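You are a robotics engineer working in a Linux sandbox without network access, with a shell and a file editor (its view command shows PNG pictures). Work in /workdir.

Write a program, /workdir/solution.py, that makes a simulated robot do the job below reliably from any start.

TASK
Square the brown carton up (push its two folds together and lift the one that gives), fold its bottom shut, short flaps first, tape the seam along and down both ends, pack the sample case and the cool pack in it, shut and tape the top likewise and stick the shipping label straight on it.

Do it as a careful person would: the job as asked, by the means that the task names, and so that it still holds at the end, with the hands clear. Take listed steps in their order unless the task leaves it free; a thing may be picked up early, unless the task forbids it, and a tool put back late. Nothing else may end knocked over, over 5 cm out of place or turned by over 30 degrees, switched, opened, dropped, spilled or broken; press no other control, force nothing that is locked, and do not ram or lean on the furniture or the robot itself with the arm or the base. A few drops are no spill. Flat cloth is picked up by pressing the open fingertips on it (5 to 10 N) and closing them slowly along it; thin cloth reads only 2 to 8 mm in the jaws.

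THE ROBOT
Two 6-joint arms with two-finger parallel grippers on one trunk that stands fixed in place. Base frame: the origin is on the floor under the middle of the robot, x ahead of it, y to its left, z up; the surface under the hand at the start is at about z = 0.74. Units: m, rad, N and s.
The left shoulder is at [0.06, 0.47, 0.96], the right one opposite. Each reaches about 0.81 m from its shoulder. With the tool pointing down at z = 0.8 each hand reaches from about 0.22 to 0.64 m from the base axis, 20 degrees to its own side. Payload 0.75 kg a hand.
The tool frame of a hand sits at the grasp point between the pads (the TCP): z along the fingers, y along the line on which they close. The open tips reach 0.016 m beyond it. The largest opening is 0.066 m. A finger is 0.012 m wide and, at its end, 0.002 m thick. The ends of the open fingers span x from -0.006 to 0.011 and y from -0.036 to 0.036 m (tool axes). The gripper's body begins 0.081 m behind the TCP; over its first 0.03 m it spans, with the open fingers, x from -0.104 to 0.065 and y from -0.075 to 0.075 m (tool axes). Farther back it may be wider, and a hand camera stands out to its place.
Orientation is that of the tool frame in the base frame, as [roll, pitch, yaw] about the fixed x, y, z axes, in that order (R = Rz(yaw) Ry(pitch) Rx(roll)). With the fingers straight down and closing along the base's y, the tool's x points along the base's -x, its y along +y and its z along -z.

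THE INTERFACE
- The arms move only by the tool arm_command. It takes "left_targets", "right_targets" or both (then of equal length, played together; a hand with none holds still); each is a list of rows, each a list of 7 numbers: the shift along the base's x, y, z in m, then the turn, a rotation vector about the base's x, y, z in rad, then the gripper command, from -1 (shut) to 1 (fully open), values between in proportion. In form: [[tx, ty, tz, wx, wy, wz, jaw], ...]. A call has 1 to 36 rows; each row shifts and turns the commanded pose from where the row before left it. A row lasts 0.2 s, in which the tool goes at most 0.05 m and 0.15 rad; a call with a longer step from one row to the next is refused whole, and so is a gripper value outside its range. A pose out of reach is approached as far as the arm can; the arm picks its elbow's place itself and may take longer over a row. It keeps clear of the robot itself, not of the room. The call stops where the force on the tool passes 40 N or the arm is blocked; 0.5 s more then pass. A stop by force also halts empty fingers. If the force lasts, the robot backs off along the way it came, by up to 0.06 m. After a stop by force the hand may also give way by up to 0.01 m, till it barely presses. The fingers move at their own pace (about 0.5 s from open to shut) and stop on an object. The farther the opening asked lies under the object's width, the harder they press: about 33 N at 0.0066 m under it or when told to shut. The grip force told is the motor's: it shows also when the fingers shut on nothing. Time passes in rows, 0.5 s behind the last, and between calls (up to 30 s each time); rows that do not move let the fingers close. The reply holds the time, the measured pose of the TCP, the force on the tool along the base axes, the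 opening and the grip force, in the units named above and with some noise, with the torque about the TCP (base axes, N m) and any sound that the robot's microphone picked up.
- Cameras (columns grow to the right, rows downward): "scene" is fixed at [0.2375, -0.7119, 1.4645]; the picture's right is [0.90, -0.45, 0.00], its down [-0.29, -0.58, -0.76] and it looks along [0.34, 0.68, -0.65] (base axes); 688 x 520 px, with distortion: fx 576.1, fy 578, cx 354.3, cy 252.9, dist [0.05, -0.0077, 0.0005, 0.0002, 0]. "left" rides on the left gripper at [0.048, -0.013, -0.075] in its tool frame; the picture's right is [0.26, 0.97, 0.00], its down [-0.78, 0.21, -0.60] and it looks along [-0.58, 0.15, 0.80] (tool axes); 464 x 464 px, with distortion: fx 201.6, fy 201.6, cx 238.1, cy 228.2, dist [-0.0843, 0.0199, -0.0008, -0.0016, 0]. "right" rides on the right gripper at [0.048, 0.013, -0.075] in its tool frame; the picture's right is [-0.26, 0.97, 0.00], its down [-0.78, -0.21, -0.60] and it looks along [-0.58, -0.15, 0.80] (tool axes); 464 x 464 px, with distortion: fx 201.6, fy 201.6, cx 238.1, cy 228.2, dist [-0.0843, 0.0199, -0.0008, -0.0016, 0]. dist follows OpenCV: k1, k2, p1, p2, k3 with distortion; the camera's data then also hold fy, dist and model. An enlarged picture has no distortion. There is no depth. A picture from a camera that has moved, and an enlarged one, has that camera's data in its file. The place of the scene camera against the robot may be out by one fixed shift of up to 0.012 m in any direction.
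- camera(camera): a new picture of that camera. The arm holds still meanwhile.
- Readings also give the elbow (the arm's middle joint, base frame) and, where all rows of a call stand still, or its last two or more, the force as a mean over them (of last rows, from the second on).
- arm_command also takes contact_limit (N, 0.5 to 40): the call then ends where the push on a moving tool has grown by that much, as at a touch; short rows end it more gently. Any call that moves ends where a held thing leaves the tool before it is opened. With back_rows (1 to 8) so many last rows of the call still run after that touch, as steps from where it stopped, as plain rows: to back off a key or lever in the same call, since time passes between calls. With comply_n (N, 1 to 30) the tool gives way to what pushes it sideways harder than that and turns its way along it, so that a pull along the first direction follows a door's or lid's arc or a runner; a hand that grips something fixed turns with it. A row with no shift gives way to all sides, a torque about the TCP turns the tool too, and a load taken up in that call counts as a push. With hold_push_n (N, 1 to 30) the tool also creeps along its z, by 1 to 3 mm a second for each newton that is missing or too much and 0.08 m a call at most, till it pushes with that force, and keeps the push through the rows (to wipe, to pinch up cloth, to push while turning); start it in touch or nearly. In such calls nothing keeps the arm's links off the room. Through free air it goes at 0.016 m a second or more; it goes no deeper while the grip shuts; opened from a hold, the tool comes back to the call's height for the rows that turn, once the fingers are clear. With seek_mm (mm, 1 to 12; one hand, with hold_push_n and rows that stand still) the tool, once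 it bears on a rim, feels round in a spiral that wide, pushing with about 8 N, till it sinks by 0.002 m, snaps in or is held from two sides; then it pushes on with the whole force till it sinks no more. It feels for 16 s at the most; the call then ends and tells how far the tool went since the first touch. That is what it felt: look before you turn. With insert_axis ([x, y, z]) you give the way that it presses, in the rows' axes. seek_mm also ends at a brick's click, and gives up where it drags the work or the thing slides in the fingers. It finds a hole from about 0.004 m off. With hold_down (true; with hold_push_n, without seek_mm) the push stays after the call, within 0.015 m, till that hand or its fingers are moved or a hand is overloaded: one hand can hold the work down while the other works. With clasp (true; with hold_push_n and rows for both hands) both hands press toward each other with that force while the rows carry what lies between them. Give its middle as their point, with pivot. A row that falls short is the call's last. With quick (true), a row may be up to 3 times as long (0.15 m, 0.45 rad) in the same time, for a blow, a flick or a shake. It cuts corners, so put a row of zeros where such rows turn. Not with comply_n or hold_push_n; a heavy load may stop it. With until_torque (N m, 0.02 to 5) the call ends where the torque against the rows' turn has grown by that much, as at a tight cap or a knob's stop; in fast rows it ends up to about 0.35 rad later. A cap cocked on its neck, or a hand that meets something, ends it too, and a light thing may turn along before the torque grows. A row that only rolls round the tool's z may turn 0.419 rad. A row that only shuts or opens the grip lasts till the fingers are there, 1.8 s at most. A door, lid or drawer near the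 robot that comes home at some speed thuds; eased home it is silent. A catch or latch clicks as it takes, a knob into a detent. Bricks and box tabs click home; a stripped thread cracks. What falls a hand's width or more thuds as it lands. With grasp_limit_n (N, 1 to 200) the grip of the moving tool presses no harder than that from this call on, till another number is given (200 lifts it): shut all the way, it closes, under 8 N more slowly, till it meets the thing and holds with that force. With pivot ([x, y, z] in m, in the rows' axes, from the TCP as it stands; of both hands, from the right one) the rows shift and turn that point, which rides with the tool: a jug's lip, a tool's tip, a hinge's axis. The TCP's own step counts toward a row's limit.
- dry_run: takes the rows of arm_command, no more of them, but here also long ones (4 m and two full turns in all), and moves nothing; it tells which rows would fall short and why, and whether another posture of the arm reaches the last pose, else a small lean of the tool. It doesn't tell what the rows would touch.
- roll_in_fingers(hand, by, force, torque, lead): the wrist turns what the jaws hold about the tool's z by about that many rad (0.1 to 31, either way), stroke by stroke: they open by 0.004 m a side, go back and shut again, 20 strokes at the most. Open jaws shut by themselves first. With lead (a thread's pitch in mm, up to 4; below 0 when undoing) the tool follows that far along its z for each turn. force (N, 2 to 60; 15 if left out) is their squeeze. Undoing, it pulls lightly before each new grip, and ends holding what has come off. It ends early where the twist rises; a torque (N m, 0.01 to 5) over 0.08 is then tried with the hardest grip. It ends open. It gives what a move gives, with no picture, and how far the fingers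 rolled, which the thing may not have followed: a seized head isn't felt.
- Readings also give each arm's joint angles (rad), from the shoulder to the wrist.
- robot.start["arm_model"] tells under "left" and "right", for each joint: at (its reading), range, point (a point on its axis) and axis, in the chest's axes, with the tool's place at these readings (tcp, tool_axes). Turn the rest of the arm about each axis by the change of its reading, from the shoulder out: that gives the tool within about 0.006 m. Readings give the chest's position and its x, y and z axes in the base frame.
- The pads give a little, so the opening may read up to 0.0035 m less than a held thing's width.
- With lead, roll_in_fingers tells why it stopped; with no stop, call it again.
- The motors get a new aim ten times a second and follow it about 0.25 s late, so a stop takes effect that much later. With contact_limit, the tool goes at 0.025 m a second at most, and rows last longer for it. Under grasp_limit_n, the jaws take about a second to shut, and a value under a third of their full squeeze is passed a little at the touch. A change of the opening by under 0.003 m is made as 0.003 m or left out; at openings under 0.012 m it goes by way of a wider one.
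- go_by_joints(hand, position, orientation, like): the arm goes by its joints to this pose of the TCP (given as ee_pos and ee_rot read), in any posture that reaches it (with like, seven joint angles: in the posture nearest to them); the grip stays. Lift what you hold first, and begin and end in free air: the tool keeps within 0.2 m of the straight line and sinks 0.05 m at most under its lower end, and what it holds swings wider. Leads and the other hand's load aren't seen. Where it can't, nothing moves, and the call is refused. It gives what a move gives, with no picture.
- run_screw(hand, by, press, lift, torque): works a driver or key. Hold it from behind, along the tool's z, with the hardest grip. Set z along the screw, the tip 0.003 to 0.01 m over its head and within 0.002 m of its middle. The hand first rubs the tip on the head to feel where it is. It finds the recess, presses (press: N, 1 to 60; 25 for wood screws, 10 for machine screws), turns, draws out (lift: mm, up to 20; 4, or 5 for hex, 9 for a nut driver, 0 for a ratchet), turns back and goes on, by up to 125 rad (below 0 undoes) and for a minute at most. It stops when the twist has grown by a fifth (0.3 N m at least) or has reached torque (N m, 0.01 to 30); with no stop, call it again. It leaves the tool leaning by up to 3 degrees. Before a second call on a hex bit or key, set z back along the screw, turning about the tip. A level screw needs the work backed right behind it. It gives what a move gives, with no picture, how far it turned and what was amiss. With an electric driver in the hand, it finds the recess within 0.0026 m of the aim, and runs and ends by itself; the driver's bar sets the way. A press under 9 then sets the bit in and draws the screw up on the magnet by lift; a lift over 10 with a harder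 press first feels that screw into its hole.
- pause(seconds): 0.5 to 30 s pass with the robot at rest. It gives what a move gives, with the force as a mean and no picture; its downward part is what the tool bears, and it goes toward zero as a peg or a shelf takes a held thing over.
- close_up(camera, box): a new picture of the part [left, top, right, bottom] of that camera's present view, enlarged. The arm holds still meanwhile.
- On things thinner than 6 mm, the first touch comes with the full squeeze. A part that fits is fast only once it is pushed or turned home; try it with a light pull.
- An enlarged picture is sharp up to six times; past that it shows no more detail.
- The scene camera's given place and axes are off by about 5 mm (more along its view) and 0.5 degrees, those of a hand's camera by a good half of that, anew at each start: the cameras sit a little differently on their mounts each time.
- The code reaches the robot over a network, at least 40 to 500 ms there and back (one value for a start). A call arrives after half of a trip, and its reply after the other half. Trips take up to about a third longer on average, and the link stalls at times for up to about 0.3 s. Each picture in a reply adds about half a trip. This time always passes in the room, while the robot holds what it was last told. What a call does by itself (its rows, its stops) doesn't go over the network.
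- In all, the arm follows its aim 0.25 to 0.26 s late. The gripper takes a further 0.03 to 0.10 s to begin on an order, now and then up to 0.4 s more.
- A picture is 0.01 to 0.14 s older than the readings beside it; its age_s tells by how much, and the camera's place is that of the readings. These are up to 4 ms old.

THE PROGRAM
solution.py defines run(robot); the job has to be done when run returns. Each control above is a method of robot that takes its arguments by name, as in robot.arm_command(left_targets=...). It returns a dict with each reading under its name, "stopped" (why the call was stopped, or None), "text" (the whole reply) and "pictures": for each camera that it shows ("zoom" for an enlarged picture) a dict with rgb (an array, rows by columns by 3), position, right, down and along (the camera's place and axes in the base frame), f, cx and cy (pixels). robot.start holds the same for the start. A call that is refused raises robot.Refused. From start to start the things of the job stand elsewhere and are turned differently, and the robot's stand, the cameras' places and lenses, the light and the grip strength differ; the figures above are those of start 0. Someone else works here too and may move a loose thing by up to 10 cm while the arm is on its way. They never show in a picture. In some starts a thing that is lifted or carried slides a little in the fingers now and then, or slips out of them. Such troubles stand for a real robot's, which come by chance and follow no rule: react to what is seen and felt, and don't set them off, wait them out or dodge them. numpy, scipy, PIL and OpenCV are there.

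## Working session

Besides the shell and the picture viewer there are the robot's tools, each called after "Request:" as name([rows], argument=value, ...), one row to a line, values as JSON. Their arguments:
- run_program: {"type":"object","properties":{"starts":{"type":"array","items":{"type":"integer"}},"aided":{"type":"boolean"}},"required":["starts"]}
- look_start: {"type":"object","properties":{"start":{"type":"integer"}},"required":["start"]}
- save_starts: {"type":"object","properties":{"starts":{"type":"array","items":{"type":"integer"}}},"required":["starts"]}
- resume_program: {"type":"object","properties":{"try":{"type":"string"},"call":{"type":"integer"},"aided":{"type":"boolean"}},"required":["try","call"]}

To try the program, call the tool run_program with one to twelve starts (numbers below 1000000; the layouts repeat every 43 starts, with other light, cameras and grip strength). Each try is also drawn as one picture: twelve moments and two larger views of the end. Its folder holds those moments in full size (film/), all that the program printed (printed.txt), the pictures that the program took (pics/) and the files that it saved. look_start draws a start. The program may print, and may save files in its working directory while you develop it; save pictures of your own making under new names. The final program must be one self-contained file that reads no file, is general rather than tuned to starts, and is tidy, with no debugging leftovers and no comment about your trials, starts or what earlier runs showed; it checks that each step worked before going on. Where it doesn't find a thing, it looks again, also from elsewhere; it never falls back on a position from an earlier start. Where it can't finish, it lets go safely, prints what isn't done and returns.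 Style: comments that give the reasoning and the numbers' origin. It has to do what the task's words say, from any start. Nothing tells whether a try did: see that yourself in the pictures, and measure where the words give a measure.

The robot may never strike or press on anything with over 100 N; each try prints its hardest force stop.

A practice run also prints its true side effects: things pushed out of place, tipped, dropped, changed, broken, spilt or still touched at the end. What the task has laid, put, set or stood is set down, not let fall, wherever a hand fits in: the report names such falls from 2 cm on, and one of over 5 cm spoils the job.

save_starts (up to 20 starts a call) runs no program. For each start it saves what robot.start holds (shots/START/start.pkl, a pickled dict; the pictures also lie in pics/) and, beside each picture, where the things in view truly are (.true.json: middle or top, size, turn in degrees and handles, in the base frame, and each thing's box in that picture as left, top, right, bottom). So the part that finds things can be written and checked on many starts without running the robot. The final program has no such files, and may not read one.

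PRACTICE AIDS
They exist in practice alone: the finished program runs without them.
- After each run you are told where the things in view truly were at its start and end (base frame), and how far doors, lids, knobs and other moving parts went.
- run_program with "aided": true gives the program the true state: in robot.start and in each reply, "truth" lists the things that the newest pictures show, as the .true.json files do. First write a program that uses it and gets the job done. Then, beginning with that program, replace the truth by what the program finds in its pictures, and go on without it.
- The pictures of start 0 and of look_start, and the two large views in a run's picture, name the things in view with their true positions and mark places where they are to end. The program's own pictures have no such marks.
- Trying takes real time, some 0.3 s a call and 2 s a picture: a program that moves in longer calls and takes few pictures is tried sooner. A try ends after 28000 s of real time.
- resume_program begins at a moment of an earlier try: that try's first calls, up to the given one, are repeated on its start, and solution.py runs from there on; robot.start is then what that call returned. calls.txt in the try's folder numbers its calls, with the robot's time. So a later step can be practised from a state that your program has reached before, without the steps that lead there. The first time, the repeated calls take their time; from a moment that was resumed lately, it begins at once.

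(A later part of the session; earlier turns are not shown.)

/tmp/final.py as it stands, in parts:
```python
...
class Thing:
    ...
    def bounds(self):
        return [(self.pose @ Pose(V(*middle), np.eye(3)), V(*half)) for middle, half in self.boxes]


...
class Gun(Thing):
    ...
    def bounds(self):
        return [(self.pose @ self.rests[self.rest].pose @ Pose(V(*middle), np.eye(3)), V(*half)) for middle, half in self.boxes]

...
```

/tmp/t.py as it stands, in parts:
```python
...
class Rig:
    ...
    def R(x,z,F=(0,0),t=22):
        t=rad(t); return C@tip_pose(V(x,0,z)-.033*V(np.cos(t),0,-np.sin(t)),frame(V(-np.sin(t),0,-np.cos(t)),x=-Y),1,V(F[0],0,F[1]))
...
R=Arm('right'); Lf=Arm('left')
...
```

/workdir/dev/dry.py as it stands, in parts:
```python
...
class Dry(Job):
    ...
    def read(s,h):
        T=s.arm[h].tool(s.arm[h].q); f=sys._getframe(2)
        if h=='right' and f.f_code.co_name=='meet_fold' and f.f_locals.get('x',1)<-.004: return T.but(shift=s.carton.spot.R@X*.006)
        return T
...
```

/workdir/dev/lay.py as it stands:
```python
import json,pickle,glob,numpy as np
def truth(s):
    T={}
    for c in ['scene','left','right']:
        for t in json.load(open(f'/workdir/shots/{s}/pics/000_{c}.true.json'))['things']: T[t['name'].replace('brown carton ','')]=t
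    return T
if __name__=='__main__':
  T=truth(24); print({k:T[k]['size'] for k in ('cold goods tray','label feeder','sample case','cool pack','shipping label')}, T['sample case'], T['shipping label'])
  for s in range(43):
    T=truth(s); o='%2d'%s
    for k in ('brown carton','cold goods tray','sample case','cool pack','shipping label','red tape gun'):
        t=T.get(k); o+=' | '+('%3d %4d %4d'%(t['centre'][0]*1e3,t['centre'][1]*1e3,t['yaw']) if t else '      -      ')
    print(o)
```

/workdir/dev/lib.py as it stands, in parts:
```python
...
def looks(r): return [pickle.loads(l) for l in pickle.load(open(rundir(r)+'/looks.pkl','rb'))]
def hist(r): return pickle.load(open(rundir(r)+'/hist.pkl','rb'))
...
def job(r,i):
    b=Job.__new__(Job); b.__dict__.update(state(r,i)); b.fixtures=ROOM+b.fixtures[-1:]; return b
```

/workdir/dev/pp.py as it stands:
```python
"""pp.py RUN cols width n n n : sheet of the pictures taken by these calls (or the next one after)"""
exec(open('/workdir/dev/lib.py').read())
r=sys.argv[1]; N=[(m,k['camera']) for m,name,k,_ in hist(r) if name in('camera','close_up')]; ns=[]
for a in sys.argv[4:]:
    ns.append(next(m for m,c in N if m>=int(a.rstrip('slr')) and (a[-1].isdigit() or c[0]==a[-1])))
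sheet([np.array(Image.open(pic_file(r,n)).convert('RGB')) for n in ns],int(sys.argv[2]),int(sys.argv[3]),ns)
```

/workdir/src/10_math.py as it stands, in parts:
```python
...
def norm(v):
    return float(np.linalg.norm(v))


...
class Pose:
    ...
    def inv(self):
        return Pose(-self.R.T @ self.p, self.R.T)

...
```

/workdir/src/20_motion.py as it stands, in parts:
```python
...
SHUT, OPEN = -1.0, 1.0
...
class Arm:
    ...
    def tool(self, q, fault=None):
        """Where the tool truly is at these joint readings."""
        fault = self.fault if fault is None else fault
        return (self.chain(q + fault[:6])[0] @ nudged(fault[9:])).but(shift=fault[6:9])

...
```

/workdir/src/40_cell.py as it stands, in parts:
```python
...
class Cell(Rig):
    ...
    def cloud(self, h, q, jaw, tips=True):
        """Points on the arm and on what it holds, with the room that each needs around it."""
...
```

```bash
cd /workdir; sed -n '/^== 9/,$p' runs/127_start3246/log.txt | cut -c1-130
```

```text
== 9 stand it upright (call 444, t 640, real 33)
  [449] saw carton slr 0.95/249 [389 -129] 17 [89 90 90 90 89] e[0 -1 0] -87.5 | bb:90 bt:1 bw:88 fb:90 lb:91 lt:1 rb:92 
  approach {'l': (0, 2), 'r': (0, 18)}
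  [450] mv |l[370 -20 851] e[-2 0 2] F[-5 3 2] w0 |r[430 -230 853] e[-1 0 1] F[3 1 1] w0 C[411 -200 849] y107 t91 bb:90 bt:1 bw:88
  [451] mv |l[370 -20 848] e[-2 0 -1] F[-4 4 1] w0 C[411 -200 849] y107 t91 bb:90 bt:1 bw:88 fb:90 lb:91 lt:1 rb:92 
  [452] mv |l[374 -20 848] e[2 0 -1] F[-3 3 2] w0 C[411 -200 849] y107 t91 bb:90 bt:1 bw:88 fb:90 lb:91 lt:1 rb:92 
  [455] saw carton slr 0.94/204 [389 -129] 17 [89 90 90 90 90] e[-1 -1 0] -87.1 | bb:90 bt:1 bw:88 fb:90 lb:91 lt:1 rb:92 
  [456] mv |l[379 -34 851] e[3 1 2] F[-8 15 5] w0 |r[428 -220 854] e[1 -4 1] F[0 -10 2] w0 C[413 -201 849] y105 t91 bb:90 bt:1 bw:
  [457] mv |l[392 -35 806] e[5 2 -1] F[-1 9 3] w0 |r[390 -226 803] e[1 -2 -1] F[-3 -9 3] w0 C[397 -204 793] y179 t90 bb:90 bw:88 f
  [458] mv |l[390 -4 805] e[2 2 -1] F[3 -4 -4] w0 |r[388 -256 801] e[-1 -2 -3] F[2 1 -4] w0 C[397 -204 792] y179 t90 bb:90 bw:88 f
  [463] saw carton slr 0.92/203 [397 -130] -1 [89 90 90 90 90] e[0 -1 0] -0.1 | bb:90 bw:88 fb:90 lb:91 lt:1 rb:91 
== 10 open its top wide (call 464, t 694, real 81)
  [468] saw carton slr 0.81/196 [398 -131] -1 [91 0 2 0 0] e[1 -1 0] 0.1 | bb:90 bw:88 fb:90 lb:90 lt:1 rb:91 
  approach {'r': ((0, 1), 25)}
  [487] saw carton slr 0.91/190 [472 -135] -2 [91 0 2 0 0] e[1 -1 0] -0.2 | bb:90 bw:88 fb:90 lb:90 lt:1 rb:90 
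  [492] saw carton slr 0.84/331 [471 -136] -2 [91 -1 1 0 0] e[0 -2 0] -0.1 | bb:90 bw:88 fb:90 lb:90 lt:1 rb:90 
  approach {'l': ((42, -65), 25), 'r': ((30, 90), 25)}
  [501] saw carton slr 0.94/377 [468 -132] -1 [91 0 1 -41 -38] e[-1 1 0] 1.0 | bb:90 bt:-41 bw:88 fb:90 ft:-38 lb:90 lt:1 rb:90 
== 11 pack the cool pack (call 501, t 747, real 123)
```

```bash
cd /workdir; cat > /tmp/l.py <<'E'
exec(open('/workdir/dev/lib.py').read())
print([(l['n'],l['T']['sample case']['centre'][:2]) for l in looks('127_start3246')])
b=job('127_start3246',9); arm=b.arm['left']
H={x[0]:x for x in hist('127_start3246')}
for n in (436,437,444,450,452,456,457,458,459):
    r=H[n][3]
    if 'left_joint angles' not in r: continue
    q=np.delete(r['left_joint angles'],2); T=arm.tool(q)
    P,rr=b.cloud('left',q,SHUT,tips=False); K,half=b.case.bounds()[0]
    d=np.abs((P-K.p)@K.R)-half; d=np.linalg.norm(np.maximum(d,0),axis=1)+np.minimum(d.max(1),0)-rr
    j=d.argmin(); print(n,H[n][1],T.p*1e3,'z',T.R[:,2],'x',T.R[:,0],(T.inv()@P[j])*1e3,P[j]*1e3,'%.3f'%d[j])
E
python3 /tmp/l.py; python3 dev/pp.py 127_start3246 2 700 453s 461s
```

```text
[(427, [0.37, 0.034]), (433, [0.37, 0.034]), (443, [0.37, 0.034]), (449, [0.37, 0.034]), (455, [0.37, 0.034]), (463, [0.346, 0.037]), (468, [0.346, 0.037]), (487, [0.346, 0.037]), (492, [0.346, 0.037]), (501, [0.346, 0.037])]
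436 arm_command [363.52 -10.84 850.34] z [ 0.52 -0.8  -0.28] x [ 0.52  0.56 -0.64] [ 65. -25. -65.] [346.35  73.38 809.26] 0.019
437 arm_command [375.97  -0.63 874.89] z [ 0.48 -0.71 -0.52] x [ 0.26  0.67 -0.69] [ 65. -25. -65.] [340.59  84.47 850.78] 0.059
450 arm_command [370.04 -20.57 851.42] z [-0.39 -0.86 -0.34] x [ 0.78 -0.5   0.37] [-20. -75. -81.] [422.17  67.93 806.31] 0.008
452 arm_command [373.97 -20.58 848.86] z [-0.38 -0.86 -0.33] x [ 0.79 -0.49  0.37] [-20. -75. -81.] [424.97  68.49 803.55] 0.006
456 arm_command [378.57 -34.24 851.86] z [-0.37 -0.87 -0.32] x [ 0.79 -0.48  0.38] [-20. -75. -81.] [428.99  54.46 805.22] 0.007
457 arm_command [392.54 -35.02 806.13] z [ 0.35 -0.71 -0.61] x [-0.35 -0.7   0.62] [-20.  75. -81.] [305.9   36.25 805.96] 0.008
458 arm_command [390.13  -4.28 805.73] z [ 0.35 -0.71 -0.61] x [-0.34 -0.7   0.62] [-12.  18. -30.] [368.08  25.34 807.78] 0.009
459 arm_command [ 312.14  173.73 1037.  ] z [ 0.09 -0.12 -0.99] x [-0.64  0.76 -0.15] [-12. -18. -30.] [ 303.19  156.61 1068.54] 0.289
```

View /workdir/pics/s.png

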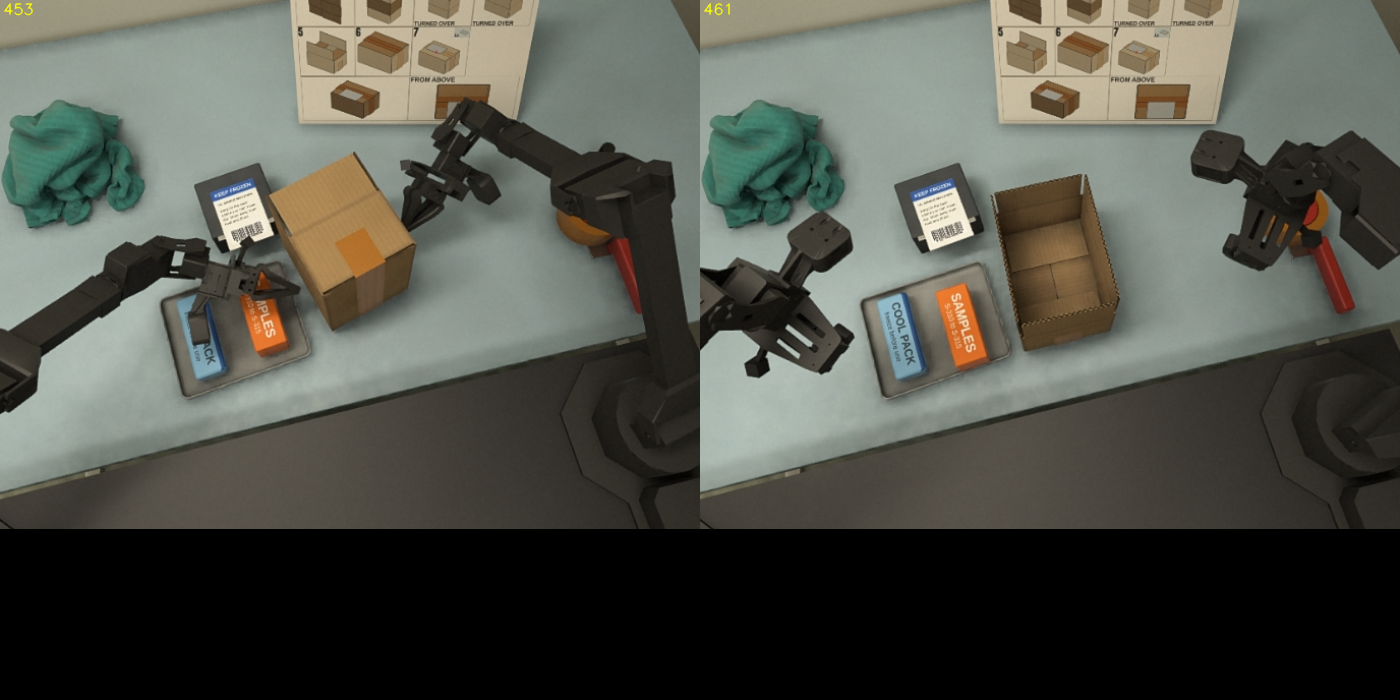

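```bash
cd /workdir; cat src/*.py > /tmp/final.py; python3 dev/unused.py; cp /tmp/final.py solution.py; cp solution.py dev/final_v4.py; python3 -m py_compile solution.py; diff dev/final_v3.py solution.py
```

```text
unused run 2497
local unused share_needed x 788
145 2509
5c5
< from itertools import product
---
> from itertools import combinations_with_replacement, product
976c976
< BODY = V(*[(x, s * y, z) for s in (-1, 1) for x, y, z in (
---
> CORNERS = V(*[(x, s * y, z) for s in (-1, 1) for x, y, z in (
978a979,980
> # With the middles of its edges, so that a thin thing or a corner cannot slip in between the points.
> BODY = V(*[(a + b) / 2 for a, b in combinations_with_replacement(CORNERS, 2) if norm(a - b) < 0.052])
1370,1373c1372,1378
<     def clearance(self, spots):
<         """How far the carton would be from the other things at these spots; what is lower than 15 mm does not count."""
<         outline = np.vstack([corners for _, corners in self.carton.shape(self.carton.x)])
<         low, high = [f(self.carton.spot.inv() @ outline, 0) for f in (np.min, np.max)]
---
>     def clearance(self, spots, stance=None):
>         """How far the carton would be from the other things at these spots, both as it is and in another stance;
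>         what is lower than 15 mm does not count."""
>         carton = self.carton
>         outline = np.vstack([corners for _, corners in carton.shape(carton.x)])
>         outline = np.vstack([outline, carton.frame(carton.x, stance) @ carton.pose.inv() @ outline])
>         low, high = [f(carton.spot.inv() @ outline, 0) for f in (np.min, np.max)]
1514c1519
<     def clasp(self, stance, spots, wall, lift=0.015):
---
>     def clasp(self, stance, spots, wall, lift=0.015, enough=0.1):
1516c1521
<         away, at the first of the spots that leaves the hands room. wall is the one that faces left."""
---
>         away, at the first of the spots that leaves the hands enough room. wall is the one that faces left."""
1543c1548
<             if self.clearance([spot]) > min(0, self.clearance([carton.spot]) - 0.002):
---
>             if self.clearance([spot], stance) > min(0.003, self.clearance([carton.spot]) - 0.002):
1546,1547c1551,1554
<                 best = max(best, (min(room for room, _ in rated.values()), spot, rated), key=lambda t: t[0])
<                 if best[0] > 0.1:
---
>                 room = min(room for room, _ in rated.values())
>                 if room > best[0] + 0.02:
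>                     best = room, spot, rated
>                 if best[0] > enough:
1580,1581c1587,1590
<         """One of the two quarter turns, toward the robot, that bring the taped bottom down."""
<         carton = self.carton
---
>         """One of the two quarter turns, toward the robot, that bring the taped bottom down. The second one ends with
>         the hands low among the other things, so the first keeps to the spot that serves it best: a little askew,
>         which has the left hand clear of the label and eases its reach."""
>         carton, (yaws, enough) = self.carton, dict(end=((15, 0), 0.04), over=((0, -15, 15), 0.1))[stance]
1583c1592,1593
<             self.clasp(stance, [placed(0.39, y, TABLE, 0) for y in (-0.13, -0.11, -0.15, -0.09, -0.17, -0.07, -0.19, -0.05)], LEFT)
---
>             self.clasp(stance, [placed(0.39, y, TABLE, rad(yaw)) for yaw in yaws
>                                 for y in (-0.13, -0.11, -0.15, -0.09, -0.17, -0.19, -0.21)], LEFT, enough=enough)
```

Request:
run_program(starts=[3268,3273,3277,3279,3282,3283,3289,3290,3292,3297,3302,3307])

```text
start 3268: the program ran to its end; ended at 1202 s after 739 calls; force stops 0; side effects: none; picture: runs/128_start3268/film.png
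truly, at the start (base frame, m): brown carton middle [0.366, -0.053, 0.742], turned -80.0 degrees; sample case middle [0.467, 0.297, 0.771], turned -92.0 degrees; brown carton inside top [0.322, -0.061, 0.816], turned -80.0 degrees; cool pack middle [0.363, 0.3, 0.761], turned -92.0 degrees; shipping label middle [0.602, 0.208, 0.815], turned -74.0 degrees; cold goods tray middle [0.415, 0.299, 0.748], turned -92.0 degrees; brown carton left bottom flap middle [0.278, -0.035, 0.748], turned to 0.0 degrees (shut 90.0, open 0.0); brown carton left wall middle [0.361, -0.021, 0.748], turned to 2.0 degrees (shut 90.0, open 0.0); brown carton left top flap middle [0.443, -0.006, 0.748], turned to 0.0 degrees (shut 90.0, open 0.0); brown carton front bottom flap middle [0.28, -0.068, 0.742], turned to 0.0 degrees (shut 90.0, open 0.0); label feeder middle [0.627, 0.216, 0.777], turned -74.0 degrees; brown carton front top flap middle [0.453, -0.038, 0.742], turned to 0.0 degrees (shut 90.0, open 0.0); brown carton back bottom flap middle [0.305, -0.211, 0.751], turned to 0.0 degrees (shut 90.0, open 0.0); brown carton back wall middle [0.391, -0.196, 0.751], turned to 178.0 degrees (shut 90.0, open 0.0); brown carton back top flap middle [0.478, -0.181, 0.751], turned to 0.0 degrees (shut 90.0, open 0.0)
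truly, at the end (base frame, m): brown carton middle [0.389, -0.21, 0.792], turned 176.0 degrees; shipping label middle [0.392, -0.113, 0.845], turned -95.0 degrees; brown carton front top flap middle [0.391, -0.173, 0.843], turned to 90.2 degrees (shut 90.0, open 0.0); brown carton right top flap middle [0.321, -0.129, 0.839], turned to 90.0 degrees (shut 90.0, open 0.0); red tape gun middle [0.459, -0.362, 0.769], turned 4.0 degrees; brown carton left top flap middle [0.461, -0.142, 0.839], turned to 90.0 degrees (shut 90.0, open 0.0); brown carton back top flap middle [0.39, -0.098, 0.843], turned to 90.3 degrees (shut 90.0, open 0.0); brown carton right wall middle [0.284, -0.128, 0.792], turned to 87.5 degrees (shut 90.0, open 0.0); cold goods tray middle [0.415, 0.299, 0.748], turned -92.0 degrees; brown carton back wall middle [0.393, -0.061, 0.792], turned to 92.5 degrees (shut 90.0, open 0.0); brown carton left wall middle [0.498, -0.143, 0.792], turned to 87.5 degrees (shut 90.0, open 0.0); label feeder middle [0.627, 0.216, 0.777], turned -74.0 degrees
truly, parts that move: brown carton left bottom flap turns from 90 (shut) to 0 (open) degrees: 0 at the start, 0 to 155.3 on the way, 89.7 at the end; brown carton left wall turns from 90 (shut) to 0 (open) degrees: 2 at the start, 2 to 135 on the way, 87.5 at the end; brown carton left top flap turns from 90 (shut) to 0 (open) degrees: 0 at the start, 0 to 146.9 on the way, 90 at the end; brown carton front bottom flap turns from 90 (shut) to 0 (open) degrees: 0 at the start, -2.1 to 90.5 on the way, 90 at the end; brown carton front top flap turns from 90 (shut) to 0 (open) degrees: 0 at the start, -65.3 to 90.4 on the way, 90.2 at the end; brown carton back bottom flap turns from 90 (shut) to 0 (open) degrees: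 0 at the start, 0 to 90.4 on the way, 90 at the end; brown carton back wall turns from 90 (shut) to 0 (open) degrees: 178 at the start, 45 to 178 on the way, 92.5 at the end; brown carton back top flap turns from 90 (shut) to 0 (open) degrees: 0 at the start, -80.7 to 90.4 on the way, 90.3 at the end
The carton is packed, taped and labelled.

start 3273: the program ran to its end; ended at 1173 s after 758 calls; force stops 0; side effects: none; picture: runs/128_start3273/film.png
truly, at the start (base frame, m): brown carton middle [0.374, 0.019, 0.742], turned -105.0 degrees; sample case middle [0.415, 0.301, 0.771], turned -96.0 degrees; brown carton inside top [0.331, 0.031, 0.816], turned -105.0 degrees; cool pack middle [0.312, 0.312, 0.761], turned -96.0 degrees; shipping label middle [0.549, 0.269, 0.815], turned -82.0 degrees; cold goods tray middle [0.364, 0.306, 0.748], turned -96.0 degrees; brown carton left wall middle [0.382, 0.051, 0.748], turned to 2.0 degrees (shut 90.0, open 0.0); brown carton back wall middle [0.336, -0.121, 0.751], turned to 178.0 degrees (shut 90.0, open 0.0); brown carton front bottom flap middle [0.289, 0.042, 0.742], turned to 0.0 degrees (shut 90.0, open 0.0); brown carton left bottom flap middle [0.302, 0.073, 0.748], turned to 0.0 degrees (shut 90.0, open 0.0); brown carton back bottom flap middle [0.251, -0.097, 0.751], turned to 0.0 degrees (shut 90.0, open 0.0); brown carton front top flap middle [0.458, -0.004, 0.742], turned to 0.0 degrees (shut 90.0, open 0.0); brown carton left top flap middle [0.463, 0.029, 0.748], turned to 0.0 degrees (shut 90.0, open 0.0); brown carton back top flap middle [0.42, -0.144, 0.751], turned to 0.0 degrees (shut 90.0, open 0.0); label feeder middle [0.575, 0.273, 0.777], turned -82.0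 degrees
truly, at the end (base frame, m): brown carton middle [0.384, -0.21, 0.792], turned 176.0 degrees; shipping label middle [0.389, -0.115, 0.845], turned -94.0 degrees; brown carton front top flap middle [0.386, -0.174, 0.843], turned to 90.2 degrees (shut 90.0, open 0.0); brown carton right top flap middle [0.316, -0.13, 0.839], turned to 90.0 degrees (shut 90.0, open 0.0); red tape gun middle [0.431, -0.38, 0.769], turned -14.0 degrees; brown carton left top flap middle [0.455, -0.143, 0.839], turned to 90.0 degrees (shut 90.0, open 0.0); brown carton back top flap middle [0.385, -0.099, 0.843], turned to 90.3 degrees (shut 90.0, open 0.0); cold goods tray middle [0.364, 0.306, 0.748], turned -96.0 degrees; brown carton right wall middle [0.279, -0.129, 0.792], turned to 87.3 degrees (shut 90.0, open 0.0); brown carton back wall middle [0.388, -0.062, 0.792], turned to 92.7 degrees (shut 90.0, open 0.0); brown carton left wall middle [0.492, -0.143, 0.792], turned to 87.3 degrees (shut 90.0, open 0.0); label feeder middle [0.575, 0.273, 0.777], turned -82.0 degrees
truly, parts that move: brown carton left wall turns from 90 (shut) to 0 (open) degrees: 2 at the start, 2 to 135 on the way, 87.3 at the end; brown carton back wall turns from 90 (shut) to 0 (open) degrees: 178 at the start, 45 to 178 on the way, 92.7 at the end; brown carton front bottom flap turns from 90 (shut) to 0 (open) degrees: 0 at the start, -2.1 to 90.3 on the way, 90 at the end; brown carton left bottom flap turns from 90 (shut) to 0 (open) degrees: 0 at the start, 0 to 154.6 on the way, 89.7 at the end; brown carton back bottom flap turns from 90 (shut) to 0 (open) degrees: 0 at the start, 0 to 90.4 on the way, 90.1 at the end; brown carton front top flap turns from 90 (shut) to 0 (open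) degrees: 0 at the start, -63.6 to 90.4 on the way, 90.2 at the end; brown carton left top flap turns from 90 (shut) to 0 (open) degrees: 0 at the start, 0 to 146.4 on the way, 90 at the end; brown carton back top flap turns from 90 (shut) to 0 (open) degrees: 0 at the start, -81.1 to 90.4 on the way, 90.3 at the end
The carton is packed, taped and labelled.

start 3277: the program ran to its end; ended at 1288 s after 837 calls; force stops 0; side effects: none; picture: runs/128_start3277/film.png
truly, at the start (base frame, m): brown carton middle [0.363, 0.029, 0.742], turned -75.0 degrees; sample case middle [0.461, 0.28, 0.771], turned -102.0 degrees; brown carton inside top [0.32, 0.017, 0.816], turned -75.0 degrees; cool pack middle [0.359, 0.302, 0.761], turned -102.0 degrees; shipping label middle [0.606, 0.269, 0.815], turned -89.0 degrees; brown carton back wall middle [0.401, -0.111, 0.751], turned to 178.0 degrees (shut 90.0, open 0.0); brown carton back bottom flap middle [0.316, -0.134, 0.751], turned to 0.0 degrees (shut 90.0, open 0.0); brown carton front bottom flap middle [0.279, 0.006, 0.742], turned to 0.0 degrees (shut 90.0, open 0.0); brown carton left wall middle [0.355, 0.06, 0.748], turned to 2.0 degrees (shut 90.0, open 0.0); brown carton left bottom flap middle [0.274, 0.039, 0.748], turned to 0.0 degrees (shut 90.0, open 0.0); brown carton back top flap middle [0.485, -0.088, 0.751], turned to 0.0 degrees (shut 90.0, open 0.0); brown carton front top flap middle [0.448, 0.052, 0.742], turned to 0.0 degrees (shut 90.0, open 0.0); brown carton left top flap middle [0.435, 0.082, 0.748], turned to 0.0 degrees (shut 90.0, open 0.0); cold goods tray middle [0.41, 0.291, 0.748], turned -102.0 degrees; red tape gun middle [0.428, -0.317, 0.769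], turned -1.0 degrees; label feeder middle [0.632, 0.27, 0.777], turned -89.0 degrees
truly, at the end (base frame, m): brown carton middle [0.383, -0.21, 0.792], turned 176.0 degrees; shipping label middle [0.385, -0.112, 0.845], turned -94.0 degrees; brown carton front top flap middle [0.386, -0.174, 0.843], turned to 90.2 degrees (shut 90.0, open 0.0); brown carton right top flap middle [0.315, -0.13, 0.839], turned to 90.0 degrees (shut 90.0, open 0.0); red tape gun middle [0.419, -0.312, 0.769], turned 1.0 degrees; brown carton left top flap middle [0.455, -0.143, 0.839], turned to 90.0 degrees (shut 90.0, open 0.0); brown carton back top flap middle [0.384, -0.099, 0.843], turned to 90.3 degrees (shut 90.0, open 0.0); brown carton right wall middle [0.278, -0.128, 0.792], turned to 87.3 degrees (shut 90.0, open 0.0); cold goods tray middle [0.41, 0.291, 0.748], turned -102.0 degrees; brown carton back wall middle [0.387, -0.062, 0.792], turned to 92.7 degrees (shut 90.0, open 0.0); brown carton left wall middle [0.492, -0.144, 0.792], turned to 87.3 degrees (shut 90.0, open 0.0); label feeder middle [0.632, 0.27, 0.777], turned -89.0 degrees
truly, parts that move: brown carton back wall turns from 90 (shut) to 0 (open) degrees: 178 at the start, 45 to 178 on the way, 92.7 at the end; brown carton back bottom flap turns from 90 (shut) to 0 (open) degrees: 0 at the start, 0 to 90.4 on the way, 90.1 at the end; brown carton front bottom flap turns from 90 (shut) to 0 (open) degrees: 0 at the start, -2.2 to 90.4 on the way, 90 at the end; brown carton left wall turns from 90 (shut) to 0 (open) degrees: 2 at the start, 2 to 135 on the way, 87.3 at the end; brown carton left bottom flap turns from 90 (shut) to 0 (open) degrees: 0 at the start, 0 to 154.7 on the way, 89.7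 at the end; brown carton back top flap turns from 90 (shut) to 0 (open) degrees: 0 at the start, -74.3 to 90.4 on the way, 90.3 at the end; brown carton front top flap turns from 90 (shut) to 0 (open) degrees: 0 at the start, -69.1 to 90.4 on the way, 90.2 at the end; brown carton left top flap turns from 90 (shut) to 0 (open) degrees: 0 at the start, 0 to 145.1 on the way, 90 at the end
Could not pack the cool pack: stopped in row 4 (right hand): the held thing left the tool; the commanded pose is now the measured one.
Could not pack the cool pack: the cool pack has been moved.
The carton is packed, taped and labelled.

start 3279: the program ran to its end; ended at 1370 s after 754 calls; force stops 0; side effects: none; picture: runs/128_start3279/film.png
truly, at the start (base frame, m): brown carton middle [0.41, 0.012, 0.742], turned -97.0 degrees; sample case middle [0.365, 0.249, 0.771], turned 95.0 degrees; brown carton inside top [0.366, 0.018, 0.816], turned -97.0 degrees; cool pack middle [0.469, 0.258, 0.761], turned 95.0 degrees; shipping label middle [0.604, 0.242, 0.815], turned -86.0 degrees; brown carton back bottom flap middle [0.306, -0.121, 0.751], turned to 0.0 degrees (shut 90.0, open 0.0); brown carton back wall middle [0.393, -0.131, 0.751], turned to 178.0 degrees (shut 90.0, open 0.0); brown carton front bottom flap middle [0.323, 0.023, 0.742], turned to 0.0 degrees (shut 90.0, open 0.0); brown carton left bottom flap middle [0.331, 0.055, 0.748], turned to 0.0 degrees (shut 90.0, open 0.0); brown carton left wall middle [0.414, 0.045, 0.748], turned to 2.0 degrees (shut 90.0, open 0.0); brown carton back top flap middle [0.48, -0.142, 0.751], turned to 0.0 degrees (shut 90.0, open 0.0); brown carton front top flap middle [0.497, 0.002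, 0.742], turned to 0.0 degrees (shut 90.0, open 0.0); brown carton left top flap middle [0.497, 0.035, 0.748], turned to 0.0 degrees (shut 90.0, open 0.0); cold goods tray middle [0.417, 0.253, 0.748], turned 95.0 degrees; label feeder middle [0.629, 0.243, 0.777], turned -86.0 degrees; red tape gun middle [0.472, -0.353, 0.769], turned -13.0 degrees
truly, at the end (base frame, m): brown carton middle [0.384, -0.212, 0.792], turned 175.0 degrees; shipping label middle [0.383, -0.117, 0.845], turned -96.0 degrees; brown carton front top flap middle [0.387, -0.175, 0.843], turned to 90.1 degrees (shut 90.0, open 0.0); brown carton right top flap middle [0.317, -0.13, 0.839], turned to 90.0 degrees (shut 90.0, open 0.0); brown carton left top flap middle [0.456, -0.145, 0.839], turned to 90.5 degrees (shut 90.0, open 0.0); red tape gun middle [0.466, -0.349, 0.769], turned -10.0 degrees; brown carton back top flap middle [0.387, -0.1, 0.843], turned to 90.3 degrees (shut 90.0, open 0.0); cold goods tray middle [0.417, 0.253, 0.748], turned 95.0 degrees; brown carton right wall middle [0.28, -0.129, 0.792], turned to 87.3 degrees (shut 90.0, open 0.0); brown carton back wall middle [0.39, -0.063, 0.792], turned to 92.7 degrees (shut 90.0, open 0.0); brown carton left wall middle [0.493, -0.146, 0.792], turned to 87.3 degrees (shut 90.0, open 0.0); label feeder middle [0.629, 0.243, 0.777], turned -86.0 degrees
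truly, parts that move: brown carton back bottom flap turns from 90 (shut) to 0 (open) degrees: 0 at the start, 0 to 90.4 on the way, 90.1 at the end; brown carton back wall turns from 90 (shut) to 0 (open) degrees: 178 at the start, 45 to 178 on the way, 92.7 at the end; brown carton front bottom flap turns from 90 (shut) to 0 (open) degrees: 0 at the start, -2.1 to 90.5 on the way, 90 at the end; brown carton left bottom flap turns from 90 (shut) to 0 (open) degrees: 0 at the start, 0 to 155.3 on the way, 89.7 at the end; brown carton left wall turns from 90 (shut) to 0 (open) degrees: 2 at the start, 2 to 135 on the way, 87.3 at the end; brown carton back top flap turns from 90 (shut) to 0 (open) degrees: 0 at the start, -81.5 to 90.4 on the way, 90.3 at the end; brown carton front top flap turns from 90 (shut) to 0 (open) degrees: 0 at the start, -65.9 to 90.4 on the way, 90.1 at the end; brown carton left top flap turns from 90 (shut) to 0 (open) degrees: 0 at the start, 0 to 149.4 on the way, 90.5 at the end
The carton is packed, taped and labelled.

start 3282: the program ran to its end; ended at 1393 s after 734 calls; force stops 0; side effects: none; picture: runs/128_start3282/film.png
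truly, at the start (base frame, m): brown carton middle [0.384, -0.048, 0.742], turned -53.0 degrees; sample case middle [0.418, 0.208, 0.771], turned -90.0 degrees; brown carton inside top [0.348, -0.074, 0.816], turned -53.0 degrees; cool pack middle [0.314, 0.208, 0.761], turned -90.0 degrees; shipping label middle [0.541, 0.204, 0.815], turned -73.0 degrees; label feeder middle [0.566, 0.212, 0.777], turned -73.0 degrees; cold goods tray middle [0.366, 0.208, 0.748], turned -90.0 degrees; brown carton left bottom flap middle [0.297, -0.071, 0.748], turned to 0.0 degrees (shut 90.0, open 0.0); brown carton front bottom flap middle [0.313, -0.1, 0.742], turned to 0.0 degrees (shut 90.0, open 0.0); brown carton left wall middle [0.364, -0.022, 0.748], turned to 2.0 degrees (shut 90.0, open 0.0); brown carton back bottom flap middle [0.4, -0.216, 0.751], turned to 0.0 degrees (shut 90.0, open 0.0); brown carton back wall middle [0.47, -0.164, 0.751], turned to 178.0 degrees (shut 90.0, open 0.0); brown carton left top flap middle [0.431, 0.028, 0.748], turned to 0.0 degrees (shut 90.0, open 0.0); brown carton front top flap middle [0.454, 0.004, 0.742], turned to 0.0 degrees (shut 90.0, open 0.0); brown carton back top flap middle [0.54, -0.112, 0.751], turned to 0.0 degrees (shut 90.0, open 0.0); red tape gun middle [0.377, -0.392, 0.769], turned 0.0 degrees
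truly, at the end (base frame, m): brown carton middle [0.382, -0.209, 0.792], turned 176.0 degrees; shipping label middle [0.386, -0.112, 0.845], turned -94.0 degrees; brown carton front top flap middle [0.385, -0.172, 0.843], turned to 90.1 degrees (shut 90.0, open 0.0); red tape gun middle [0.367, -0.387, 0.769], turned 6.0 degrees; brown carton right top flap middle [0.314, -0.128, 0.839], turned to 90.0 degrees (shut 90.0, open 0.0); cold goods tray middle [0.365, 0.21, 0.748], turned -90.0 degrees; brown carton left top flap middle [0.454, -0.141, 0.839], turned to 90.0 degrees (shut 90.0, open 0.0); brown carton back top flap middle [0.383, -0.097, 0.843], turned to 90.3 degrees (shut 90.0, open 0.0); brown carton right wall middle [0.277, -0.127, 0.792], turned to 87.4 degrees (shut 90.0, open 0.0); brown carton back wall middle [0.386, -0.06, 0.792], turned to 92.6 degrees (shut 90.0, open 0.0); brown carton left wall middle [0.491, -0.142, 0.792], turned to 87.4 degrees (shut 90.0, open 0.0); label feeder middle [0.566, 0.212, 0.777], turned -73.0 degrees
truly, parts that move: brown carton left bottom flap turns from 90 (shut) to 0 (open) degrees: 0 at the start, 0 to 151.5 on the way, 89.7 at the end; brown carton front bottom flap turns from 90 (shut) to 0 (open) degrees: 0 at the start, -2.1 to 90.4 on the way, 90 at the end; brown carton left wall turns from 90 (shut) to 0 (open) degrees: 2 at the start, 2 to 135 on the way, 87.4 at the end; brown carton back bottom flap turns from 90 (shut) to 0 (open) degrees: 0 at the start, 0 to 90.4 on the way, 90.1 at the end; brown carton back wall turns from 90 (shut) to 0 (open) degrees: 178 at the start, 45 to 178 on the way, 92.6 at the end; brown carton left top flap turns from 90 (shut) to 0 (open) degrees: 0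 at the start, 0 to 147.7 on the way, 90 at the end; brown carton front top flap turns from 90 (shut) to 0 (open) degrees: 0 at the start, -68.1 to 90.4 on the way, 90.1 at the end; brown carton back top flap turns from 90 (shut) to 0 (open) degrees: 0 at the start, -79.3 to 90.3 on the way, 90.3 at the end
The carton is packed, taped and labelled.

start 3283: the program ran to its end; ended at 1179 s after 830 calls; force stops 0; side effects: none; picture: runs/128_start3283/film.png
truly, at the start (base frame, m): brown carton middle [0.417, -0.128, 0.742], turned -90.0 degrees; sample case middle [0.375, 0.153, 0.771], turned -1.0 degrees; brown carton inside top [0.372, -0.128, 0.816], turned -90.0 degrees; cool pack middle [0.373, 0.049, 0.761], turned -1.0 degrees; shipping label middle [0.586, 0.09, 0.815], turned -90.0 degrees; cold goods tray middle [0.374, 0.101, 0.748], turned -1.0 degrees; brown carton left bottom flap middle [0.333, -0.095, 0.748], turned to 0.0 degrees (shut 90.0, open 0.0); brown carton back bottom flap middle [0.33, -0.273, 0.751], turned to 0.0 degrees (shut 90.0, open 0.0); brown carton left wall middle [0.417, -0.095, 0.748], turned to 2.0 degrees (shut 90.0, open 0.0); brown carton back wall middle [0.417, -0.273, 0.751], turned to 178.0 degrees (shut 90.0, open 0.0); brown carton front bottom flap middle [0.329, -0.128, 0.742], turned to 0.0 degrees (shut 90.0, open 0.0); brown carton left top flap middle [0.501, -0.095, 0.748], turned to 0.0 degrees (shut 90.0, open 0.0); brown carton back top flap middle [0.505, -0.273, 0.751], turned to 0.0 degrees (shut 90.0, open 0.0); label feeder middle [0.612, 0.09, 0.777], turned -90.0 degrees; brown carton front top flap middle [0.505, -0.128, 0.742], turned to 0.0 degrees (shut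 90.0, open 0.0); red tape gun middle [0.457, -0.499, 0.769], turned 0.0 degrees
truly, at the end (base frame, m): brown carton middle [0.383, -0.213, 0.792], turned 177.0 degrees; shipping label middle [0.388, -0.115, 0.845], turned -93.0 degrees; brown carton front top flap middle [0.385, -0.176, 0.843], turned to 90.2 degrees (shut 90.0, open 0.0); brown carton right top flap middle [0.316, -0.134, 0.839], turned to 89.9 degrees (shut 90.0, open 0.0); cold goods tray middle [0.374, 0.101, 0.748], turned -1.0 degrees; brown carton left top flap middle [0.455, -0.143, 0.839], turned to 89.9 degrees (shut 90.0, open 0.0); brown carton back top flap middle [0.386, -0.101, 0.843], turned to 90.3 degrees (shut 90.0, open 0.0); brown carton right wall middle [0.279, -0.133, 0.792], turned to 88.6 degrees (shut 90.0, open 0.0); red tape gun middle [0.448, -0.496, 0.769], turned 2.0 degrees; brown carton back wall middle [0.388, -0.064, 0.792], turned to 91.4 degrees (shut 90.0, open 0.0); brown carton left wall middle [0.492, -0.144, 0.792], turned to 88.6 degrees (shut 90.0, open 0.0); label feeder middle [0.612, 0.09, 0.777], turned -90.0 degrees
truly, parts that move: brown carton left bottom flap turns from 90 (shut) to 0 (open) degrees: 0 at the start, 0 to 153.2 on the way, 89.7 at the end; brown carton back bottom flap turns from 90 (shut) to 0 (open) degrees: 0 at the start, 0 to 90.5 on the way, 90 at the end; brown carton left wall turns from 90 (shut) to 0 (open) degrees: 2 at the start, 2 to 135 on the way, 88.6 at the end; brown carton back wall turns from 90 (shut) to 0 (open) degrees: 178 at the start, 45 to 178 on the way, 91.4 at the end; brown carton front bottom flap turns from 90 (shut) to 0 (open) degrees: 0 at the start, -2 to 90.5 on the way, 90 at the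 end; brown carton left top flap turns from 90 (shut) to 0 (open) degrees: 0 at the start, 0 to 140.2 on the way, 89.9 at the end; brown carton back top flap turns from 90 (shut) to 0 (open) degrees: 0 at the start, -74.6 to 90.3 on the way, 90.3 at the end; brown carton front top flap turns from 90 (shut) to 0 (open) degrees: 0 at the start, -68.5 to 90.5 on the way, 90.2 at the end
Could not pack the sample case: the sample case has been moved.
The carton is packed, taped and labelled.

start 3289: the program ran to its end; ended at 1248 s after 817 calls; force stops 0; side effects: none; picture: runs/128_start3289/film.png
truly, at the start (base frame, m): brown carton middle [0.368, -0.186, 0.742], turned -82.0 degrees; sample case middle [0.37, 0.033, 0.771], turned -174.0 degrees; brown carton inside top [0.324, -0.192, 0.816], turned -82.0 degrees; cool pack middle [0.358, 0.137, 0.761], turned -174.0 degrees; shipping label middle [0.536, 0.033, 0.815], turned -81.0 degrees; cold goods tray middle [0.364, 0.085, 0.748], turned -174.0 degrees; brown carton left wall middle [0.364, -0.154, 0.748], turned to 2.0 degrees (shut 90.0, open 0.0); label feeder middle [0.562, 0.037, 0.777], turned -81.0 degrees; brown carton left bottom flap middle [0.281, -0.165, 0.748], turned to 0.0 degrees (shut 90.0, open 0.0); brown carton front bottom flap middle [0.282, -0.198, 0.742], turned to 0.0 degrees (shut 90.0, open 0.0); brown carton back wall middle [0.388, -0.33, 0.751], turned to 178.0 degrees (shut 90.0, open 0.0); brown carton left top flap middle [0.447, -0.143, 0.748], turned to 0.0 degrees (shut 90.0, open 0.0); brown carton front top flap middle [0.455, -0.174, 0.742], turned to 0.0 degrees (shut 90.0, open 0.0); brown carton back bottom flap middle [0.301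, -0.342, 0.751], turned to 0.0 degrees (shut 90.0, open 0.0); brown carton back top flap middle [0.475, -0.318, 0.751], turned to 0.0 degrees (shut 90.0, open 0.0); red tape gun middle [0.386, -0.575, 0.769], turned -2.0 degrees
truly, at the end (base frame, m): brown carton middle [0.382, -0.211, 0.792], turned 176.0 degrees; shipping label middle [0.389, -0.113, 0.847], turned -93.0 degrees; brown carton front top flap middle [0.384, -0.174, 0.843], turned to 90.2 degrees (shut 90.0, open 0.0); brown carton right top flap middle [0.314, -0.131, 0.839], turned to 90.0 degrees (shut 90.0, open 0.0); cold goods tray middle [0.363, 0.085, 0.748], turned -174.0 degrees; brown carton left top flap middle [0.454, -0.143, 0.839], turned to 90.0 degrees (shut 90.0, open 0.0); brown carton back top flap middle [0.384, -0.099, 0.843], turned to 90.3 degrees (shut 90.0, open 0.0); brown carton right wall middle [0.277, -0.13, 0.792], turned to 87.8 degrees (shut 90.0, open 0.0); brown carton back wall middle [0.386, -0.062, 0.792], turned to 92.2 degrees (shut 90.0, open 0.0); red tape gun middle [0.377, -0.58, 0.769], turned -4.0 degrees; brown carton left wall middle [0.491, -0.143, 0.792], turned to 87.8 degrees (shut 90.0, open 0.0); label feeder middle [0.562, 0.037, 0.777], turned -81.0 degrees
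truly, parts that move: brown carton left wall turns from 90 (shut) to 0 (open) degrees: 2 at the start, 2 to 135 on the way, 87.8 at the end; brown carton left bottom flap turns from 90 (shut) to 0 (open) degrees: 0 at the start, 0 to 152.4 on the way, 89.7 at the end; brown carton front bottom flap turns from 90 (shut) to 0 (open) degrees: 0 at the start, -2.1 to 90.5 on the way, 90 at the end; brown carton back wall turns from 90 (shut) to 0 (open) degrees: 178 at the start, 45 to 178 on the way, 92.2 at the end; brown carton left top flap turns from 90 (shut) to 0 (open) degrees: 0 at the start, 0 to 146.6 on the way, 90 at the end; brown carton front top flap turns from 90 (shut) to 0 (open) degrees: 0 at the start, -71.2 to 90.4 on the way, 90.2 at the end; brown carton back bottom flap turns from 90 (shut) to 0 (open) degrees: 0 at the start, 0 to 90.5 on the way, 90 at the end; brown carton back top flap turns from 90 (shut) to 0 (open) degrees: 0 at the start, -73.8 to 90.4 on the way, 90.3 at the end
Could not square the carton up: a fingertip has slid over its fold.
The carton is packed, taped and labelled.

start 3290: the program ran to its end; ended at 1119 s after 736 calls; force stops 0; side effects: none; picture: runs/128_start3290/film.png
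truly, at the start (base frame, m): brown carton middle [0.343, -0.108, 0.742], turned -85.0 degrees; sample case middle [0.393, 0.147, 0.771], turned -96.0 degrees; brown carton inside top [0.298, -0.112, 0.816], turned -85.0 degrees; cool pack middle [0.29, 0.159, 0.761], turned -96.0 degrees; shipping label middle [0.565, 0.155, 0.815], turned -118.0 degrees; cold goods tray middle [0.341, 0.153, 0.748], turned -96.0 degrees; brown carton left wall middle [0.34, -0.076, 0.748], turned to 2.0 degrees (shut 90.0, open 0.0); brown carton left bottom flap middle [0.256, -0.084, 0.748], turned to 0.0 degrees (shut 90.0, open 0.0); brown carton front bottom flap middle [0.255, -0.116, 0.742], turned to 0.0 degrees (shut 90.0, open 0.0); brown carton back wall middle [0.356, -0.253, 0.751], turned to 178.0 degrees (shut 90.0, open 0.0); brown carton back bottom flap middle [0.269, -0.261, 0.751], turned to 0.0 degrees (shut 90.0, open 0.0); brown carton left top flap middle [0.423, -0.068, 0.748], turned to 0.0 degrees (shut 90.0, open 0.0); brown carton front top flap middle [0.43, -0.1, 0.742], turned to 0.0 degrees (shut 90.0, open 0.0); brown carton back top flap middle [0.443, -0.244, 0.751], turned to 0.0 degrees (shut 90.0, open 0.0); label feeder middle [0.588, 0.142, 0.777], turned -118.0 degrees; red tape gun middle [0.422, -0.429, 0.769], turned -5.0 degrees
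truly, at the end (base frame, m): brown carton middle [0.381, -0.209, 0.792], turned 177.0 degrees; shipping label middle [0.387, -0.112, 0.845], turned -93.0 degrees; brown carton front top flap middle [0.383, -0.172, 0.843], turned to 90.1 degrees (shut 90.0, open 0.0); brown carton right top flap middle [0.313, -0.13, 0.839], turned to 90.0 degrees (shut 90.0, open 0.0); cold goods tray middle [0.341, 0.153, 0.748], turned -96.0 degrees; red tape gun middle [0.414, -0.421, 0.769], turned 1.0 degrees; brown carton left top flap middle [0.453, -0.14, 0.839], turned to 90.0 degrees (shut 90.0, open 0.0); brown carton back top flap middle [0.382, -0.098, 0.843], turned to 90.3 degrees (shut 90.0, open 0.0); brown carton right wall middle [0.276, -0.129, 0.792], turned to 87.9 degrees (shut 90.0, open 0.0); brown carton back wall middle [0.384, -0.061, 0.792], turned to 92.1 degrees (shut 90.0, open 0.0); brown carton left wall middle [0.49, -0.141, 0.792], turned to 87.9 degrees (shut 90.0, open 0.0); label feeder middle [0.588, 0.142, 0.777], turned -118.0 degrees
truly, parts that move: brown carton left wall turns from 90 (shut) to 0 (open) degrees: 2 at the start, 2 to 134.5 on the way, 87.9 at the end; brown carton left bottom flap turns from 90 (shut) to 0 (open) degrees: 0 at the start, 0 to 153.6 on the way, 89.7 at the end; brown carton front bottom flap turns from 90 (shut) to 0 (open) degrees: 0 at the start, -2.1 to 90.5 on the way, 90 at the end; brown carton back wall turns from 90 (shut) to 0 (open) degrees: 178 at the start, 45.5 to 178 on the way, 92.1 at the end; brown carton back bottom flap turns from 90 (shut) to 0 (open) degrees: 0 at the start, 0 to 90.5 on the way, 90 at the end; brown carton left top flap turns from 90 (shut) to 0 (open) degrees: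 0 at the start, 0 to 147.1 on the way, 90 at the end; brown carton front top flap turns from 90 (shut) to 0 (open) degrees: 0 at the start, -67.7 to 90.4 on the way, 90.1 at the end; brown carton back top flap turns from 90 (shut) to 0 (open) degrees: 0 at the start, -79.3 to 90.4 on the way, 90.3 at the end
The carton is packed, taped and labelled.

start 3292: the program ran to its end; ended at 1324 s after 777 calls; force stops 0; side effects: none; picture: runs/128_start3292/film.png
truly, at the start (base frame, m): brown carton middle [0.367, -0.028, 0.742], turned -90.0 degrees; sample case middle [0.414, 0.22, 0.771], turned -90.0 degrees; brown carton inside top [0.322, -0.028, 0.816], turned -90.0 degrees; cool pack middle [0.31, 0.22, 0.761], turned -90.0 degrees; shipping label middle [0.536, 0.19, 0.815], turned -90.0 degrees; cold goods tray middle [0.362, 0.22, 0.748], turned -90.0 degrees; brown carton left wall middle [0.367, 0.005, 0.748], turned to 2.0 degrees (shut 90.0, open 0.0); brown carton left bottom flap middle [0.283, 0.005, 0.748], turned to 0.0 degrees (shut 90.0, open 0.0); label feeder middle [0.562, 0.19, 0.777], turned -90.0 degrees; brown carton front bottom flap middle [0.279, -0.028, 0.742], turned to 0.0 degrees (shut 90.0, open 0.0); brown carton back wall middle [0.367, -0.173, 0.751], turned to 178.0 degrees (shut 90.0, open 0.0); brown carton back bottom flap middle [0.279, -0.173, 0.751], turned to 0.0 degrees (shut 90.0, open 0.0); brown carton left top flap middle [0.451, 0.005, 0.748], turned to 0.0 degrees (shut 90.0, open 0.0); brown carton front top flap middle [0.455, -0.028, 0.742], turned to 0.0 degrees (shut 90.0, open 0.0); brown carton back top flap middle [0.455, -0.173, 0.751], turned to 0.0 degrees (shut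 90.0, open 0.0); red tape gun middle [0.407, -0.4, 0.769], turned 0.0 degrees
truly, at the end (base frame, m): brown carton middle [0.384, -0.212, 0.792], turned 176.0 degrees; shipping label middle [0.389, -0.117, 0.845], turned -95.0 degrees; brown carton front top flap middle [0.387, -0.175, 0.843], turned to 90.1 degrees (shut 90.0, open 0.0); red tape gun middle [0.4, -0.397, 0.769], turned 2.0 degrees; brown carton right top flap middle [0.317, -0.131, 0.839], turned to 89.9 degrees (shut 90.0, open 0.0); cold goods tray middle [0.362, 0.22, 0.748], turned -90.0 degrees; brown carton left top flap middle [0.456, -0.144, 0.839], turned to 89.9 degrees (shut 90.0, open 0.0); brown carton back top flap middle [0.386, -0.1, 0.843], turned to 90.3 degrees (shut 90.0, open 0.0); brown carton right wall middle [0.28, -0.129, 0.792], turned to 87.3 degrees (shut 90.0, open 0.0); brown carton back wall middle [0.389, -0.063, 0.792], turned to 92.7 degrees (shut 90.0, open 0.0); label feeder middle [0.562, 0.19, 0.777], turned -90.0 degrees; brown carton left wall middle [0.493, -0.145, 0.792], turned to 87.3 degrees (shut 90.0, open 0.0)
truly, parts that move: brown carton left wall turns from 90 (shut) to 0 (open) degrees: 2 at the start, 2 to 135 on the way, 87.3 at the end; brown carton left bottom flap turns from 90 (shut) to 0 (open) degrees: 0 at the start, 0 to 154.7 on the way, 89.7 at the end; brown carton front bottom flap turns from 90 (shut) to 0 (open) degrees: 0 at the start, -2.1 to 90.4 on the way, 90 at the end; brown carton back wall turns from 90 (shut) to 0 (open) degrees: 178 at the start, 45 to 178 on the way, 92.7 at the end; brown carton back bottom flap turns from 90 (shut) to 0 (open) degrees: 0 at the start, 0 to 90.4 on the way, 90 at the end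; brown carton left top flap turns from 90 (shut) to 0 (open) degrees: 0 at the start, 0 to 146.7 on the way, 89.9 at the end; brown carton front top flap turns from 90 (shut) to 0 (open) degrees: 0 at the start, -70.7 to 90.4 on the way, 90.1 at the end; brown carton back top flap turns from 90 (shut) to 0 (open) degrees: 0 at the start, -82 to 90.3 on the way, 90.3 at the end
The carton is packed, taped and labelled.

start 3297: the program ran to its end; ended at 1212 s after 806 calls; force stops 0; side effects: none; picture: runs/128_start3297/film.png
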